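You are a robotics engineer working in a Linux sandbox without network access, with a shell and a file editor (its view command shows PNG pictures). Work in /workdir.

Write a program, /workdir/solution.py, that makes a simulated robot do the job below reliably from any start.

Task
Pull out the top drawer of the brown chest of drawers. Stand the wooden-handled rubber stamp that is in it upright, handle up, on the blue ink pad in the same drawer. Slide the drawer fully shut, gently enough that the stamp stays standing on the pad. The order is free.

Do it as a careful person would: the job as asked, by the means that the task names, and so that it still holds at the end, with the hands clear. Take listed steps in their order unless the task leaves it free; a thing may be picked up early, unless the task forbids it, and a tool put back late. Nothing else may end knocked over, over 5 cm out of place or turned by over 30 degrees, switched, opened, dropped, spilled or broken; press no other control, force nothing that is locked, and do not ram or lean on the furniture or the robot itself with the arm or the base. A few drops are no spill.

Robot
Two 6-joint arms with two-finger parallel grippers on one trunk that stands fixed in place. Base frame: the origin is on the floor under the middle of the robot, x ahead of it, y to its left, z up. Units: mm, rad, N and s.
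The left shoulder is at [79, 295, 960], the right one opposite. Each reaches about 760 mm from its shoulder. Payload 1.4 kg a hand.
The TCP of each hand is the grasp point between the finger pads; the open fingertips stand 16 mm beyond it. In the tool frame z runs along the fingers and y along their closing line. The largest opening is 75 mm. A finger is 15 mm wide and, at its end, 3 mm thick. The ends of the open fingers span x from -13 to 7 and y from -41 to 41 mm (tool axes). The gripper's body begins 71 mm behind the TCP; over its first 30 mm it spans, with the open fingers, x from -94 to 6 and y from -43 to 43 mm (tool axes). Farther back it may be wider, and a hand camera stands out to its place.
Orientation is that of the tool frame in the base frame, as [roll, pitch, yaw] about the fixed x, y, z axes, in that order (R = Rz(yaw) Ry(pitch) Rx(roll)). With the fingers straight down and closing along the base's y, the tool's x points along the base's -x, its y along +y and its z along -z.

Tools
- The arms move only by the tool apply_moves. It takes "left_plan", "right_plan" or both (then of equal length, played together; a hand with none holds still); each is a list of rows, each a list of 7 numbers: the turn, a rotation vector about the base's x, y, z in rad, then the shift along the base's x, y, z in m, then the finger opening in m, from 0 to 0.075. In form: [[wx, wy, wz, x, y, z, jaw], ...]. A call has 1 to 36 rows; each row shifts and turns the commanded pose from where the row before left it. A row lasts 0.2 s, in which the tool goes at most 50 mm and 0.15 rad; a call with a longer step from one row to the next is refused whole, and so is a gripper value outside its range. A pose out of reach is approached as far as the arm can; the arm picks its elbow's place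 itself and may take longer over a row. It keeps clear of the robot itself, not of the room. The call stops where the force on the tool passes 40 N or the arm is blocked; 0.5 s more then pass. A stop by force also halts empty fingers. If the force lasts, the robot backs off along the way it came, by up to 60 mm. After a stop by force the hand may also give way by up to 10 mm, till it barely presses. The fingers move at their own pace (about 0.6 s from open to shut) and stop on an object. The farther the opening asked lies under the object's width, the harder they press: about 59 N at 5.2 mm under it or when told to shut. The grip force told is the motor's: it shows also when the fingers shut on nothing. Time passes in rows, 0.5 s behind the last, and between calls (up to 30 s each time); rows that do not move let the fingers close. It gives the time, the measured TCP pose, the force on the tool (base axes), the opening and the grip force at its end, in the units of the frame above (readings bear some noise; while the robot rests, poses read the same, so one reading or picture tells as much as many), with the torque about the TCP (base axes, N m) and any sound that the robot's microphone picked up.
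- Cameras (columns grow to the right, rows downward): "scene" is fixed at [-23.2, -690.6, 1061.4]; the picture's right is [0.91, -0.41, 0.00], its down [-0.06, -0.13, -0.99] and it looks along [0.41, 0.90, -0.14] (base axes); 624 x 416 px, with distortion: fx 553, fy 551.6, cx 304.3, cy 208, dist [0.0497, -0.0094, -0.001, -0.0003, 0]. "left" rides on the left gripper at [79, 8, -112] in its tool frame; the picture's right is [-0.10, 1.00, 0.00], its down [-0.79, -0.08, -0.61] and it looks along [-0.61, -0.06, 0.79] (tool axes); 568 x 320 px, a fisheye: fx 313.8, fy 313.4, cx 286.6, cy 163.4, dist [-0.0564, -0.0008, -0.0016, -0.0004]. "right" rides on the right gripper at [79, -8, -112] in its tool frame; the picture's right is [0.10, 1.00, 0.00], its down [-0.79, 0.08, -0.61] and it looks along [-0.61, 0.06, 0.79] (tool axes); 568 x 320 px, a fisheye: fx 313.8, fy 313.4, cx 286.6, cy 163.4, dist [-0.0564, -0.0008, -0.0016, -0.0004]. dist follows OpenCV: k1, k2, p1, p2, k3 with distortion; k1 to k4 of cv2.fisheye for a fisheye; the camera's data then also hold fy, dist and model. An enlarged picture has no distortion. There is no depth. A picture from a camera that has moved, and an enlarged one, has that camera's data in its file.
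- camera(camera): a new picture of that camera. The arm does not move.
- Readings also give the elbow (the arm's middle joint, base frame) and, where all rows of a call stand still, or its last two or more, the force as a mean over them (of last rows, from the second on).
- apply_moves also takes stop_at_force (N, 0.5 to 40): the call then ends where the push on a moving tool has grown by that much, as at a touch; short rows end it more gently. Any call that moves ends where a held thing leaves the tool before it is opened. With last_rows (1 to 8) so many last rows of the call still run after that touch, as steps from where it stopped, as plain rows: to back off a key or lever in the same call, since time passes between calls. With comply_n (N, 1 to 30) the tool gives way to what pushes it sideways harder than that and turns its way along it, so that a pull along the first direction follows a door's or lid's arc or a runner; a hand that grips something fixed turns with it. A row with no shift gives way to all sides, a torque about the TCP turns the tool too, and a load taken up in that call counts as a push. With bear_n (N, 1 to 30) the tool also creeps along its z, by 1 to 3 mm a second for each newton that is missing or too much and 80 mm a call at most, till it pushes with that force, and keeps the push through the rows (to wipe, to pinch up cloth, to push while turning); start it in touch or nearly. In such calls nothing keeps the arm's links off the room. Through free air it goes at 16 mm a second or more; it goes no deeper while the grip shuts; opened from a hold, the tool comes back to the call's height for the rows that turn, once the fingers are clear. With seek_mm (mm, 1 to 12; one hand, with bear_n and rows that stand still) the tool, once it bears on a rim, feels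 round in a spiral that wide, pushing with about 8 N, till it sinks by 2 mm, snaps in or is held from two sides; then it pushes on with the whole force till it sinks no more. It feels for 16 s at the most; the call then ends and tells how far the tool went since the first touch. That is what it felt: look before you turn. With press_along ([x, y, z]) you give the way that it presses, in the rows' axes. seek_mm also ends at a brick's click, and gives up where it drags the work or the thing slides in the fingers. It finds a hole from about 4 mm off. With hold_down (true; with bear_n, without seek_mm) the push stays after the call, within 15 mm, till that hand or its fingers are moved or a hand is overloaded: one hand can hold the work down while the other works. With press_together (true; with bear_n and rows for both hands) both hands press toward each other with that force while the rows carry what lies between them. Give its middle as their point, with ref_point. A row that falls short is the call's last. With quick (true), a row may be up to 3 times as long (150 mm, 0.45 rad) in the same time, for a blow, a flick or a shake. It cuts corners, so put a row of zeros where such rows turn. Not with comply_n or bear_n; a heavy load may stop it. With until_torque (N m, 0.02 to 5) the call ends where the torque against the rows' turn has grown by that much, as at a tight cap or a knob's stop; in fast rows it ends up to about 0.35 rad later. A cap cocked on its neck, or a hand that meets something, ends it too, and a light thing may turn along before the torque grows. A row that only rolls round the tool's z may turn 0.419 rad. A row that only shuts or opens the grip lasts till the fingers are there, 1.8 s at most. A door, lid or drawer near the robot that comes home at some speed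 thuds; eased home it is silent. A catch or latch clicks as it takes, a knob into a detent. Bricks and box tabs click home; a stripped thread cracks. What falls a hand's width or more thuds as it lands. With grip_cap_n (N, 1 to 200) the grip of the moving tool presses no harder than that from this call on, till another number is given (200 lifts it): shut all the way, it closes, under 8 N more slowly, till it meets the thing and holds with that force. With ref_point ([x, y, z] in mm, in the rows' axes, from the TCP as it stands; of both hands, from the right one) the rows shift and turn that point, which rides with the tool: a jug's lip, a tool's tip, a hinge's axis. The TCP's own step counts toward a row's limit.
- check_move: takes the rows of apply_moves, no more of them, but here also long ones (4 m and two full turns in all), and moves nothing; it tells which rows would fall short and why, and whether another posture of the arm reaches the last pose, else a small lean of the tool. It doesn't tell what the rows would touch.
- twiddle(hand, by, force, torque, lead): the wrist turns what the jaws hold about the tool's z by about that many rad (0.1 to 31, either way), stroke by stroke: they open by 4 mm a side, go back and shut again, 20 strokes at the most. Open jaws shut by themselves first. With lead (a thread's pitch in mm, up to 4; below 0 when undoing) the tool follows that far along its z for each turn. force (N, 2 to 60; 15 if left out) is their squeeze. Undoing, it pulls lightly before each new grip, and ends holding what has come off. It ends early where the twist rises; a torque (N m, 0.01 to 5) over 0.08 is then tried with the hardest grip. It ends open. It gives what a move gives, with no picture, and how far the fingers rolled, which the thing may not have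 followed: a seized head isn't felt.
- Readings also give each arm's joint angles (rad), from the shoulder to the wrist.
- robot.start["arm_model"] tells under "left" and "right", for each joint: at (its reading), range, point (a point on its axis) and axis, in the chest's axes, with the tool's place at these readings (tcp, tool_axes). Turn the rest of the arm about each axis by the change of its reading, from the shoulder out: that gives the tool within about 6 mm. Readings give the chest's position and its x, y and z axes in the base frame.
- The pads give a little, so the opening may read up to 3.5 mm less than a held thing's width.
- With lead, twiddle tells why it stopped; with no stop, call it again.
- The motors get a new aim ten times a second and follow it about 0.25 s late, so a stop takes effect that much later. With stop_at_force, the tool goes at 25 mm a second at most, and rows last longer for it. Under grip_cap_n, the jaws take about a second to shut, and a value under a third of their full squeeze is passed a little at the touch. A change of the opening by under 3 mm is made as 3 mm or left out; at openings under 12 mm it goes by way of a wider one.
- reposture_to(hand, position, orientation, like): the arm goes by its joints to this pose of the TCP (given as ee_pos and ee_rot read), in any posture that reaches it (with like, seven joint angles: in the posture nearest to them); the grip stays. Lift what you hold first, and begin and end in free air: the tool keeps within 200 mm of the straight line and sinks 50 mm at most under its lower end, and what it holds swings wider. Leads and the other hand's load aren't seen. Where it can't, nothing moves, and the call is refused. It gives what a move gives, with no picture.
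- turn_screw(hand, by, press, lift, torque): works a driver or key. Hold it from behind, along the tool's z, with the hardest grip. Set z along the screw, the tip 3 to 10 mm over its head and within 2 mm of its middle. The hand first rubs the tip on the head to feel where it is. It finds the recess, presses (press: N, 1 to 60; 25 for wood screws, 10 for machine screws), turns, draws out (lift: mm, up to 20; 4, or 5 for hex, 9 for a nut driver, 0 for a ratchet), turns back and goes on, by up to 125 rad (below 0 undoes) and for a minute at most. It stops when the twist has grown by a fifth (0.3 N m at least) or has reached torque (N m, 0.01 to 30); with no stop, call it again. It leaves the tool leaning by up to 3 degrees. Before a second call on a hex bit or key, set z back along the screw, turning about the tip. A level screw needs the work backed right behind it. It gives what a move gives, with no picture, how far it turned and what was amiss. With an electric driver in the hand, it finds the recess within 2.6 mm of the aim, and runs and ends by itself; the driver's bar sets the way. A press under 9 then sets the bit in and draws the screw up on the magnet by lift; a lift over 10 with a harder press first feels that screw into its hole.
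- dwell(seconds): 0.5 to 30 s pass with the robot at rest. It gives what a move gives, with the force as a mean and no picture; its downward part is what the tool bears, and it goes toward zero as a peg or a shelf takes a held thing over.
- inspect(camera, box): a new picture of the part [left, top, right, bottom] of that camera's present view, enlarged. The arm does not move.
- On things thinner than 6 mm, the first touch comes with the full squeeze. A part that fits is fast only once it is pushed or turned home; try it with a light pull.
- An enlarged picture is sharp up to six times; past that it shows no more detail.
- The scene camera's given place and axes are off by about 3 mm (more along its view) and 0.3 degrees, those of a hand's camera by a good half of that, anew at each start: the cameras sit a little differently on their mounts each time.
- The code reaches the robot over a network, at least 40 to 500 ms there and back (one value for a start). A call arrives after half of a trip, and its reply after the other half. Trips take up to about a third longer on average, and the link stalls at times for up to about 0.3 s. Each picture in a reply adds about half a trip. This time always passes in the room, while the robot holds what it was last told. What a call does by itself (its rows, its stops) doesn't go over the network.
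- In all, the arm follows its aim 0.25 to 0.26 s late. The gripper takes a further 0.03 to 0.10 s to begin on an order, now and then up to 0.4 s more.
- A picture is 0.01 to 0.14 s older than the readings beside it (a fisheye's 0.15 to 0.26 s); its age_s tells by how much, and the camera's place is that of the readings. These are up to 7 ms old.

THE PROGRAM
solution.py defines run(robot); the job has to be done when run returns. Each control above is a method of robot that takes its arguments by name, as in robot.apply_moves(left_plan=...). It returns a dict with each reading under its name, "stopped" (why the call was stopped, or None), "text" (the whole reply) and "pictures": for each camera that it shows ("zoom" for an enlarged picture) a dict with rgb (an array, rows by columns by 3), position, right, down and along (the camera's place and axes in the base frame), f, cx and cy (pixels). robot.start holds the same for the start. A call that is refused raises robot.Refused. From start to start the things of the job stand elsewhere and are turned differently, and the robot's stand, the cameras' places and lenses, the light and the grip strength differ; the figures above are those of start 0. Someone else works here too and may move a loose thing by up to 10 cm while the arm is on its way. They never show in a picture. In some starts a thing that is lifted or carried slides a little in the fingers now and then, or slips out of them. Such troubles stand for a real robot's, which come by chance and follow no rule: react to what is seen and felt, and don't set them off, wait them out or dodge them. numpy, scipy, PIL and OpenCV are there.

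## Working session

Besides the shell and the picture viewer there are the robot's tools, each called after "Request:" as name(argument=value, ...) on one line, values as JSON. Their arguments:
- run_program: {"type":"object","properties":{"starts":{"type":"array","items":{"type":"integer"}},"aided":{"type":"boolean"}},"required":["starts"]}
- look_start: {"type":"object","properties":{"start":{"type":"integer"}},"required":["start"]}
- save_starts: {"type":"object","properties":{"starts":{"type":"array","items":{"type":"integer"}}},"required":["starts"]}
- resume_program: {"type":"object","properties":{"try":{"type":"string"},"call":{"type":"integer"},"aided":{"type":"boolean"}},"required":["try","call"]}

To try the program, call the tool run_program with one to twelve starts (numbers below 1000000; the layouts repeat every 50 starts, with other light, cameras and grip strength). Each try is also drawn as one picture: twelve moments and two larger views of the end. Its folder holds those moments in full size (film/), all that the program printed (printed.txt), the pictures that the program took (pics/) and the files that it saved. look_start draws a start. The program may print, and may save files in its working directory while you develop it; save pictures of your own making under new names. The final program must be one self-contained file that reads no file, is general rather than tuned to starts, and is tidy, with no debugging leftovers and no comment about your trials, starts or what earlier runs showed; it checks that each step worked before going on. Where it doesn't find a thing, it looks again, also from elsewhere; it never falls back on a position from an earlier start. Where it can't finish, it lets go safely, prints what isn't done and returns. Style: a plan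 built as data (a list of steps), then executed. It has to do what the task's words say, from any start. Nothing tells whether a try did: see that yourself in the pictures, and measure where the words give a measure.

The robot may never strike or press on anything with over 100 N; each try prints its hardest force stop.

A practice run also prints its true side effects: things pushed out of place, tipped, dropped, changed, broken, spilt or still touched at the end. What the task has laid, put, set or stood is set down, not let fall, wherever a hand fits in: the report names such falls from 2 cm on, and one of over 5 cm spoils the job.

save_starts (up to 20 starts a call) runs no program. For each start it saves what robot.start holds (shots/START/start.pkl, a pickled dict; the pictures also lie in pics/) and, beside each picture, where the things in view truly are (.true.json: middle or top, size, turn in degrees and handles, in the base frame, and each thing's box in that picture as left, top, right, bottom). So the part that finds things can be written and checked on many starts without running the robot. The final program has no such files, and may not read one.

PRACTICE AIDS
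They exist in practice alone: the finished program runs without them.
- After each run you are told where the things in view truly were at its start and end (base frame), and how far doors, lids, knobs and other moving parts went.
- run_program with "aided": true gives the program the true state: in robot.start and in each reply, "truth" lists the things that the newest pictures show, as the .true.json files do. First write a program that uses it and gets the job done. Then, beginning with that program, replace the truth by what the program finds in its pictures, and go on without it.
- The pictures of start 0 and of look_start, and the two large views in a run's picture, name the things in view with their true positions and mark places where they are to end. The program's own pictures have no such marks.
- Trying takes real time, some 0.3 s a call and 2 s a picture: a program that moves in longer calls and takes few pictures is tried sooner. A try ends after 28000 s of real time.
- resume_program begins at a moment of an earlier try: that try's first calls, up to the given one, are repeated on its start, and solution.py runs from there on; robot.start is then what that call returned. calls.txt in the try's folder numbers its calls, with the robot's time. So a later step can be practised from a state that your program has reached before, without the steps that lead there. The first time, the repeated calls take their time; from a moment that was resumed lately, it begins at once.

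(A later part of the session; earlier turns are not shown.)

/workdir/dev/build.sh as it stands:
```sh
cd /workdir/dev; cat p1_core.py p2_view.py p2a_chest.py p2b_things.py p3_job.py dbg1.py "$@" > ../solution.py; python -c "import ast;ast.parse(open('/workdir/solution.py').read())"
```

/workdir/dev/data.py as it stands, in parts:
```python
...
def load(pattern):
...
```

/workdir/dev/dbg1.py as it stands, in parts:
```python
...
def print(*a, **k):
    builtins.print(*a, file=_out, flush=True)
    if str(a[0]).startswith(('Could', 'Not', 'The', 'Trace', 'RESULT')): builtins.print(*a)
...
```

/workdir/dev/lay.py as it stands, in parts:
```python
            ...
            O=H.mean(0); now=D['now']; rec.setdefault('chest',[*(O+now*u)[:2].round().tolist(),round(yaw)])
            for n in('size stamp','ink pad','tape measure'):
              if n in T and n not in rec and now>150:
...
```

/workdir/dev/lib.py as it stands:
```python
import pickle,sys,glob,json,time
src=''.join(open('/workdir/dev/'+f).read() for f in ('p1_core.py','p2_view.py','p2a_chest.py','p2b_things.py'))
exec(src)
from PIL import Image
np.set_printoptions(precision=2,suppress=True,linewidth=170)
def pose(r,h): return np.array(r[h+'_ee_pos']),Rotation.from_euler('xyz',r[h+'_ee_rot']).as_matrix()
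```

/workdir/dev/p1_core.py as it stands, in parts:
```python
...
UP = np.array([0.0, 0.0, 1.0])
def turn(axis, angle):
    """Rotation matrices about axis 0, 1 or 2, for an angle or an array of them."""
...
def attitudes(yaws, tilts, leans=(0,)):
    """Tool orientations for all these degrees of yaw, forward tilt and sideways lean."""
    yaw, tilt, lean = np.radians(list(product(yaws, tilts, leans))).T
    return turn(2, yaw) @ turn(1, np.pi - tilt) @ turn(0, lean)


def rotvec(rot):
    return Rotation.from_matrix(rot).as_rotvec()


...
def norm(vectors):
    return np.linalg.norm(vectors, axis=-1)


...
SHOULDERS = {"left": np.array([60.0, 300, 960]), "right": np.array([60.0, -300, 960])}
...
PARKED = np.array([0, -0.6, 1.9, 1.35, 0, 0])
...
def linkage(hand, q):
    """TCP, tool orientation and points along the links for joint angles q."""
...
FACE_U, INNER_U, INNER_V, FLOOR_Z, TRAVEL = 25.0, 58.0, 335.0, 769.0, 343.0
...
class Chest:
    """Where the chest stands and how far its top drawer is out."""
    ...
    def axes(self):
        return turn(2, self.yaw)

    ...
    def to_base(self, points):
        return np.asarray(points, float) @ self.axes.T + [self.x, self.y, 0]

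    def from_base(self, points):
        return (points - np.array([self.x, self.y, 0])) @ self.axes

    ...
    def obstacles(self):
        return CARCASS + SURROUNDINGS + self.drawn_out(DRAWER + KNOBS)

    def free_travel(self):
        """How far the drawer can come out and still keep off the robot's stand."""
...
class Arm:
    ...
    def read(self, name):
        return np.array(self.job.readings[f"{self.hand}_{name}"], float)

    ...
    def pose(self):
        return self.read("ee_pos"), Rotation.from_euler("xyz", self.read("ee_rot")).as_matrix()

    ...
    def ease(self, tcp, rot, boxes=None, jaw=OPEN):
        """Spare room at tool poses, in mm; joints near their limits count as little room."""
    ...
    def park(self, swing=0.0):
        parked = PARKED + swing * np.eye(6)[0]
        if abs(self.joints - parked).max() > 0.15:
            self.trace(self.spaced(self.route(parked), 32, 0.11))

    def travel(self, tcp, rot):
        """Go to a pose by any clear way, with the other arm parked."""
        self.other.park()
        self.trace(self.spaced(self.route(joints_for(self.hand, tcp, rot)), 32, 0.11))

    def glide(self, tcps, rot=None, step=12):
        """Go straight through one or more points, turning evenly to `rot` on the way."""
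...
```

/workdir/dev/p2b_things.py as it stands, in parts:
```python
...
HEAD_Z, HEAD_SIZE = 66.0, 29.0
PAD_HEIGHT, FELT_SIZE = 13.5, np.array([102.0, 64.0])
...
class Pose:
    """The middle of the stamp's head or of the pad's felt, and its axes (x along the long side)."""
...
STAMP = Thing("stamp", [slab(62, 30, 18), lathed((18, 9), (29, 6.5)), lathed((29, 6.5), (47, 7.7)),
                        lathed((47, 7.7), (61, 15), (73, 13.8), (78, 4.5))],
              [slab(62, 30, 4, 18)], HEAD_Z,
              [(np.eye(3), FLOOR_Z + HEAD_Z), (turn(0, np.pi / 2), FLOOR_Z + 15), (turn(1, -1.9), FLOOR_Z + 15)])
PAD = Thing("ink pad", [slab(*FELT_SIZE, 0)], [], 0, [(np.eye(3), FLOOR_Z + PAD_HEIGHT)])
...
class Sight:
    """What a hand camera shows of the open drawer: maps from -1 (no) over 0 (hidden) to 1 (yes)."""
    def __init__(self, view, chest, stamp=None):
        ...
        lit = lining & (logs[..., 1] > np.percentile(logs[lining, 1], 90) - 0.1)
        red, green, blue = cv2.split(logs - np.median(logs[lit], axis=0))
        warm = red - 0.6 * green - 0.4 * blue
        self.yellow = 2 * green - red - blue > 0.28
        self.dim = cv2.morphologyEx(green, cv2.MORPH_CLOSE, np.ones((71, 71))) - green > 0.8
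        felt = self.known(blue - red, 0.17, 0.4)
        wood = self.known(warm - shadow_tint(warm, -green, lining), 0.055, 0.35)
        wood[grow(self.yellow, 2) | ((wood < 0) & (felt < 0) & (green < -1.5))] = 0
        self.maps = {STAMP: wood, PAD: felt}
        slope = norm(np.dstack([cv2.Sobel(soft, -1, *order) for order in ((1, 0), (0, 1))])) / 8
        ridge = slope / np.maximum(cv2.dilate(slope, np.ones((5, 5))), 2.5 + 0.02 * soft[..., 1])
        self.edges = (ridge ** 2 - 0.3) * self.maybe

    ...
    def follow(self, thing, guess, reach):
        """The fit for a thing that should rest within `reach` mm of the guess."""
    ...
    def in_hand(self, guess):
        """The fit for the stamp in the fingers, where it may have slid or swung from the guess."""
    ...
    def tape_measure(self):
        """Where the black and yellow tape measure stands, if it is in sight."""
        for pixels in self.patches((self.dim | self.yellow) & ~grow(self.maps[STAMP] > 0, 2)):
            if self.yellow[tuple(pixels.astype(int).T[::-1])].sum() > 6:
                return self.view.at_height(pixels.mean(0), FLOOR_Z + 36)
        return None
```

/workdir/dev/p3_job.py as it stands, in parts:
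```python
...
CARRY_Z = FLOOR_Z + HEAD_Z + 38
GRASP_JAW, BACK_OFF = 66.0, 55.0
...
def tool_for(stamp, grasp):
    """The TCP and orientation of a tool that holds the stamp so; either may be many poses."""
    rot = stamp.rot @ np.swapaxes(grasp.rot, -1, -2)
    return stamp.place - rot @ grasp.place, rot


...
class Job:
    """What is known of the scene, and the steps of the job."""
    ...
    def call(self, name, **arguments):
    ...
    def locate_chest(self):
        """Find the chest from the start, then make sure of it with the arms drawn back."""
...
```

```bash
cd /workdir/dev; python - <<'E'
s=open('p2b_things.py').read()
s=s.replace("""        self.maps = {STAMP: wood, PAD: felt}
""","""        if SHADE: wood[near & view.free & self.dim & (warm > SHADE)] = 1
        self.maps = {STAMP: wood, PAD: felt}
""")
open('p2b_try.py','w').write(s)
E
cat > t33.py <<'E'
from data import *
exec(open('p2b_try.py').read())
import multiprocessing as mp
D=[d for d in load('0[12][90]_start*') if 'see_stamp' in d['tag'] or 'see_held' in d['tag']]
print(len(D))
def f(i):
    global SHADE
    d=D[i]; st=Pose(*d['e']['stamp']); out=[]; maps=[]
    for SHADE in (0,0.09):
        s=Sight(d['view'],d['chest'],st)
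        fit=s.in_hand(st) if 'held' in d['tag'] else s.follow(STAMP,st,45)
        out.append(fit); maps.append(s.maps[STAMP])
    return d['id'],'held' in d['tag'],out[0].match,out[1].match,norm(out[0].pose.place-out[1].pose.place),np.degrees(norm(rotvec(out[0].pose.rot@out[1].pose.rot.T))),((maps[1]>0)&(maps[0]<=0)).sum()
with mp.Pool(8) as p: R=p.map(f,range(len(D)))
for r in R:
    if r[-1]>100 or r[2]<0.8: print(r[0],r[1],*np.round(r[2:],2))
E
nproc; time python t33.py
```

```text
2
61
019_0:88 False 0.9 0.84 0.62 0.98 1314.0
019_0:91 False 0.92 0.92 0.23 0.29 224.0
019_0:94 True 0.94 0.93 2.07 2.57 900.0
019_0:96 True 0.94 0.96 0.25 0.16 490.0
019_17:58 False 0.9 0.92 6.64 2.26 247.0
019_17:61 False 0.94 0.94 0.49 2.19 153.0
019_17:66 False 0.93 0.93 0.16 0.31 132.0
019_17:72 True 0.91 0.9 0.27 2.24 478.0
019_2:64 False 0.97 0.96 0.28 0.49 204.0
019_2:67 True 0.97 0.97 0.27 0.24 181.0
019_2:70 True 0.98 0.91 4.2 2.66 973.0
019_22:45 False 0.93 0.94 0.08 0.22 124.0
019_22:50 False 0.95 0.96 1.24 0.64 129.0
019_22:53 True 0.92 0.94 0.11 0.19 487.0
019_22:57 True 0.92 0.91 3.51 3.72 851.0
020_1:91 True 0.96 0.97 2.3 0.85 121.0
020_25:62 True 0.9 0.85 1.25 0.5 403.0
020_27:64 False 0.93 0.89 0.21 0.52 1072.0
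020_27:84 False 0.92 0.86 7.7 2.54 790.0
020_27:104 False 0.9 0.94 0.98 0.36 594.0
020_27:108 False 0.92 0.94 2.47 1.51 804.0
020_27:111 True 0.94 0.89 1.33 1.32 1438.0
020_27:116 True 0.94 0.9 0.47 0.25 784.0
020_27:119 True 0.96 0.97 0.32 0.5 348.0
020_28:45 False 0.89 0.89 1.39 0.52 974.0
020_28:51 False 0.92 0.95 0.04 0.17 613.0
020_28:53 False 0.88 0.9 0.13 0.34 702.0
020_28:56 True 0.95 0.95 1.44 1.43 963.0
020_28:59 True 0.93 0.88 5.62 7.72 1879.0
020_29:49 False 0.91 0.95 0.32 0.39 273.0
020_29:52 False 0.93 0.95 0.25 0.25 219.0
020_29:56 False 0.92 0.95 0.78 0.34 268.0
020_29:59 True 0.94 0.97 0.51 0.46 380.0
020_29:61 True 0.95 0.9 0.51 0.38 1791.0
020_29:81 False 0.85 0.87 0.41 0.22 224.0
020_29:84 False 0.83 0.92 1.38 0.75 992.0
020_29:89 False 0.83 0.92 2.07 1.05 1004.0
020_29:92 True 0.91 0.92 2.9 2.98 631.0
020_29:96 True 0.92 0.95 1.02 0.5 713.0
020_3:64 False 0.95 0.94 0.32 0.08 114.0
020_3:67 False 0.94 0.92 0.4 0.27 418.0
020_3:72 False 0.94 0.93 0.2 0.62 361.0
020_3:75 True 0.95 0.93 1.91 1.4 439.0
020_3:78 True 0.94 0.96 0.31 0.42 699.0
020_4:37 False 0.87 0.9 0.92 0.36 144.0
020_4:42 False 0.01 0.77 36.49 5.49 5701.0
020_6:48 False 0.95 0.97 0.69 0.48 255.0
020_6:51 True 0.97 0.98 0.29 0.27 295.0
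020_6:56 True 0.91 0.88 1.21 3.89 568.0
real	0m38.040s
user	1m13.226s
sys	0m0.512s
```

```bash
cd /workdir/dev; cat > x6.py <<'E'

def run(robot):
    job=Job(robot); job.locate_chest(); arm=job.arms[0]; ch=job.chest
    rot=(ch.axes@attitudes([0],[64]))[0]; tcp=ch.to_base([FACE_U-16,300,860]); arm.jaw=0
    arm.travel(tcp-50*rot[:,2],rot)
    def sync():
        r=job.call('reposture_to',hand=arm.hand,position=arm.read('ee_pos').tolist(),orientation=arm.read('ee_rot').tolist(),like=arm.read('joint angles').tolist())
        builtins.print('sync',r['clock'],r['left_ee_pos'],r['left_force'],r['stopped'],r['text'][-200:])
        arm.goal=arm.aim=arm.joints
    builtins.print(job.readings['clock'],arm.pose[0]); sync()
    try: arm.glide(tcp+90*ch.inward,step=6)
    except Trouble as e: builtins.print(e)
    builtins.print(job.readings['clock'],arm.pose[0],arm.read('force'))
    try: sync()
    except Trouble as e: builtins.print(e)
    arm.glide(tcp-50*rot[:,2]); builtins.print(arm.pose[0]-linkage('left',arm.goal)[0])
    arm.park(); builtins.print(arm.pose[0]-linkage('left',arm.goal)[0])
    job.call('apply_moves',left_plan=[[0,0,0.1,0.02,0,0,0]]); builtins.print(job.readings['clock'],arm.pose[0]); sync()
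    arm.travel(tcp-50*rot[:,2],rot); builtins.print(arm.pose[0]-linkage('left',arm.goal)[0])
E
sh build.sh x6.py
```

```text
(no output)
```

Request:
run_program(starts=[0])

```text
start 0: the program ran to its end; ended at 32 s after 14 calls; force stops 1, the hardest at 46 N; side effects: none; picture: runs/021_start0/film.png
truly, at the start (base frame, mm): top chest drawer middle [755.0, 0.0, 810.0], slid to 0.0 (shut 0.0, open 343.0); heel strap middle [650.0, 190.0, 1015.0], turned to 0.0 degrees (shut 0.0, open 150.0); heel strap middle [650.0, 280.0, 1015.0], turned to 0.0 degrees (shut 0.0, open 150.0); left finished sandal middle [701.0, 191.0, 991.0], turned 0.0 degrees; right finished sandal middle [701.0, 279.0, 991.0], turned 0.0 degrees
truly, at the end (base frame, mm): top chest drawer middle [755.0, 0.0, 810.0], slid to -0.0 (shut 0.0, open 343.0); heel strap middle [650.0, 280.0, 1015.0], turned to 0.0 degrees (shut 0.0, open 150.0); right finished sandal middle [701.0, 279.0, 991.0], turned 0.0 degrees; heel strap middle [650.0, 190.0, 1015.0], turned to 0.0 degrees (shut 0.0, open 150.0); left finished sandal middle [701.0, 191.0, 991.0], turned 0.0 degrees; sandal box middle [900.0, 250.0, 991.0], turned 180.0 degrees; box lid middle [900.0, 250.0, 1022.0], turned 180.0 degrees; index card middle [720.0, -80.0, 951.0], turned -90.0 degrees
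truly, parts that move: top chest drawer slides from 0 (shut) to 343 (open) mm: 0 at the start, 0 to 0 on the way, -0 at the end; heel strap turns from 0 (shut) to 150 (open) degrees: 0 at the start, 0 to 0 on the way, 0 at the end; heel strap turns from 0 (shut) to 150 (open) degrees: 0 at the start, 0 to 0 on the way, 0 at the end; second chest drawer slides from 0 (shut) to 343 (open) mm: 0 at the start, 0 to 0 on the way, 0 at the end
14.2 [545.7 302.3 880.6]
sync 15.2 [545.7, 301.9, 880.9] [0.5, -1.0, -0.4] None ht_joint angles: [0.003, -0.607, 0.0, 1.904, 1.349, 1.567, 0.007]
right_elbow: [-71.1, -301.0, 1176.9]
chest position: [0.0, 0.1, 960.0]
chest axes: [[1.0, 0.0, 0.0], [0.0, 1.0, 0.0], [0.0, 0.0, 1.0]]
the left arm was stopped (stopped in row 16 (left hand): the force on the tool passed its limit at 46 N (the readings are from after the stop); the commanded pose is now the measured one)
18.9 [591.2 301.2 856.3] [ 1.6  0.2 -0.2]
sync 19.9 [591.2, 301.3, 856.2] [-2.3, -0.2, -0.2] None  1.904, 1.349, 1.567, 0.007]
right_elbow: [-71.1, -301.0, 1176.9]
chest position: [0.0, 0.1, 960.0]
chest axes: [[1.0, 0.0, 0.0], [0.0, 1.0, 0.0], [0.0, 0.0, 1.0]]
stops so far: 1, the hardest at 46 N
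[ 1.  -0.5 -0.7]
[-1.2  1.1  0.4]
26.8 [ 241.3  299.4 1069.3]
sync 27.8 [241.3, 299.9, 1069.0] [0.7, 0.8, 0.9] None  1.904, 1.349, 1.567, 0.007]
right_elbow: [-71.1, -301.0, 1176.9]
chest position: [0.0, 0.1, 960.0]
chest axes: [[1.0, 0.0, 0.0], [0.0, 1.0, 0.0], [0.0, 0.0, 1.0]]
stops so far: 1, the hardest at 46 N
[-1.7 -1.2 -0.8]
```

```bash
cd /workdir/dev; cat > plan.py <<'E'
import pickle,time,sys,json,glob
src=''.join(open('/workdir/dev/'+f).read() for f in ('p1_core.py','p2_view.py','p2a_chest.py','p2b_things.py','p3_job.py'))
exec(src)
np.set_printoptions(precision=1,suppress=True,linewidth=170)
LAY={int(k):v for k,v in json.load(open('/workdir/dev/layouts2.json')).items() if k!='done'}
class R: pass
START=pickle.load(open('/workdir/shots/0/start.pkl','rb'))
def make(i,out=None):
    L=LAY[i]; c,s,p,t=L['chest'],L['size stamp'],L['ink pad'],L['tape measure']
    r=R(); r.start=dict(START)
    for h in SHOULDERS:
        tcp,rot,_=linkage(h,PARKED)
    job=Job(r); ch=Chest(c[0],c[1],np.radians(c[2])); job.chest=ch=replace(ch,out=out or ch.free_travel())
    for h in SHOULDERS:
        tcp,rot,_=linkage(h,PARKED); r.start[h+'_ee_pos']=tcp; r.start[h+'_ee_rot']=Rotation.from_matrix(rot).as_euler('xyz')
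    job.stamp=Pose(ch.to_base([s[0]-ch.out,s[1],835]),turn(2,np.radians(s[2]+c[2])))
    Rp=turn(2,np.radians(p[2]+c[2])); job.pad=Pose(ch.to_base([p[0]-ch.out,p[1],FLOOR_Z+PAD_HEIGHT])+Rp@[0,-36,0],Rp)
    job.tape=ch.to_base([t[0]-ch.out,t[1],805])
    return job
E
cat > t34.py <<'E'
from plan import *
def best(job,pose,leans):
    G=Pose(np.array([-3.,0,0]),np.swapaxes(attitudes(range(0,360,10),range(-60,71,10),leans),1,2)); out=[]
    for arm in job.arms:
        tcps,rots=tool_for(pose,G); boxes=job.obstacles(with_stamp=False)
        room=np.min([arm.ease(tcps+s,rots,boxes,GRASP_JAW) for s in (0*UP,(CARRY_Z-pose.place[2])*UP,-BACK_OFF*rots[...,2])],0)
        out.append(int(room.max()))
    return out
for i in sorted(LAY):
    job=make(i); ch=job.chest; goal=Pose(job.pad.place+HEAD_Z*UP,job.pad.rot)
    print(i,int(ch.x),ch.from_base(job.stamp.place)[:2].round(),[best(job,job.stamp,l) for l in ([0],[-15,0,15],[-30,-15,0,15,30])],ch.from_base(goal.place)[:2].round(),[best(job,goal,l) for l in ([0],[-15,0,15],[-30,-15,0,15,30])])
E
time python t34.py
```

```text
0 585 [-240. -146.] [[7, 15], [17, 23], [17, 23]] [-145.   61.] [[62, 62], [62, 62], [62, 62]]
1 635 [-254.  137.] [[14, 6], [14, 11], [14, 11]] [-61. 242.] [[44, 24], [46, 32], [48, 32]]
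2 635 [-207.   10.] [[37, 36], [42, 42], [42, 42]] [-172.  146.] [[58, 55], [58, 56], [58, 56]]
3 585 [-92.  99.] [[45, 39], [45, 41], [45, 41]] [-93. 195.] [[58, 47], [58, 55], [58, 55]]
4 590 [-168.   18.] [[-206, 50], [-206, 50], [-206, 50]] [ -2. 223.] [[-206, 8], [-206, 8], [-206, 11]]
5 590 [127. -80.] [[-206, -22], [-206, -2], [-206, -2]] [ 72. 146.] [[-206, -25], [-197, -25], [-163, -20]]
6 585 [-195. -183.] [[20, 44], [21, 44], [21, 44]] [-204.  133.] [[45, 41], [47, 47], [47, 47]]
7 585 [-236.  -55.] [[15, 19], [22, 24], [24, 24]] [-177.  157.] [[60, 58], [60, 58], [60, 58]]
8 535 [-177.   14.] [[48, 50], [48, 50], [48, 50]] [-81. 150.] [[60, 39], [60, 55], [60, 55]]
9 635 [-182.   68.] [[50, 38], [50, 38], [50, 38]] [-161.  283.] [[37, 8], [39, 16], [39, 26]]
10 585 [-82. -91.] [[39, 50], [43, 50], [43, 50]] [-225.   66.] [[27, 30], [35, 36], [35, 36]]
11 585 [-175.   57.] [[50, 48], [50, 48], [50, 48]] [-151.  162.] [[62, 58], [62, 58], [62, 58]]
12 635 [-222.   80.] [[26, 23], [28, 27], [28, 27]] [-191.  176.] [[43, 39], [43, 39], [43, 48]]
13 535 [-137.  -39.] [[48, 50], [48, 50], [48, 50]] [-55. 181.] [[47, 34], [47, 53], [48, 53]]
14 535 [-110. -170.] [[42, 45], [42, 45], [42, 45]] [-123.   94.] [[63, 62], [63, 62], [63, 62]]
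15 635 [-199.   23.] [[45, 31], [45, 38], [45, 38]] [-178.  211.] [[49, 52], [49, 52], [49, 52]]
16 535 [-230.   82.] [[31, 21], [31, 26], [31, 28]] [-145.  201.] [[63, 60], [63, 60], [63, 60]]
17 635 [ -5. -35.] [[8, 8], [12, 12], [12, 12]] [-87. 187.] [[54, -206], [57, -197], [57, -162]]
18 590 [ 40. -83.] [[-17, 0], [-17, 0], [-17, 0]] [102.  77.] [[-206, -47], [-206, -39], [-206, -12]]
19 585 [-150.  -66.] [[48, 50], [48, 50], [48, 50]] [-63. 202.] [[52, 34], [52, 37], [52, 48]]
20 585 [-188. -115.] [[45, 44], [45, 44], [45, 44]] [-107.   50.] [[59, 59], [59, 59], [59, 59]]
21 585 [-181.  -54.] [[47, 49], [47, 49], [47, 49]] [-150.  160.] [[62, 60], [62, 60], [62, 60]]
22 535 [-239.   69.] [[20, 25], [24, 25], [24, 25]] [-91. 159.] [[53, 46], [56, 57], [56, 57]]
23 635 [-125.  -86.] [[6, 40], [12, 40], [21, 40]] [-97. 195.] [[49, 52], [56, 57], [56, 57]]
24 535 [-238.  -23.] [[14, 27], [22, 27], [24, 27]] [-76.  30.] [[37, 60], [56, 60], [56, 60]]
25 535 [ -97. -102.] [[48, 49], [48, 49], [48, 49]] [-54.  47.] [[49, 56], [49, 56], [49, 56]]
26 635 [-253.   19.] [[1, 2], [2, 2], [3, 2]] [-157.  176.] [[56, 41], [56, 54], [56, 54]]
27 585 [ -90. -131.] [[44, 44], [44, 44], [44, 44]] [-108.  181.] [[63, 58], [63, 58], [63, 58]]
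28 585 [-217.  169.] [[33, 31], [33, 35], [33, 35]] [-239.  276.] [[13, 6], [18, 15], [18, 18]]
29 585 [-126.  -59.] [[48, 50], [48, 50], [48, 50]] [-174.  146.] [[63, 59], [63, 59], [63, 59]]
real	0m48.334s
user	0m47.079s
sys	0m1.404s
```

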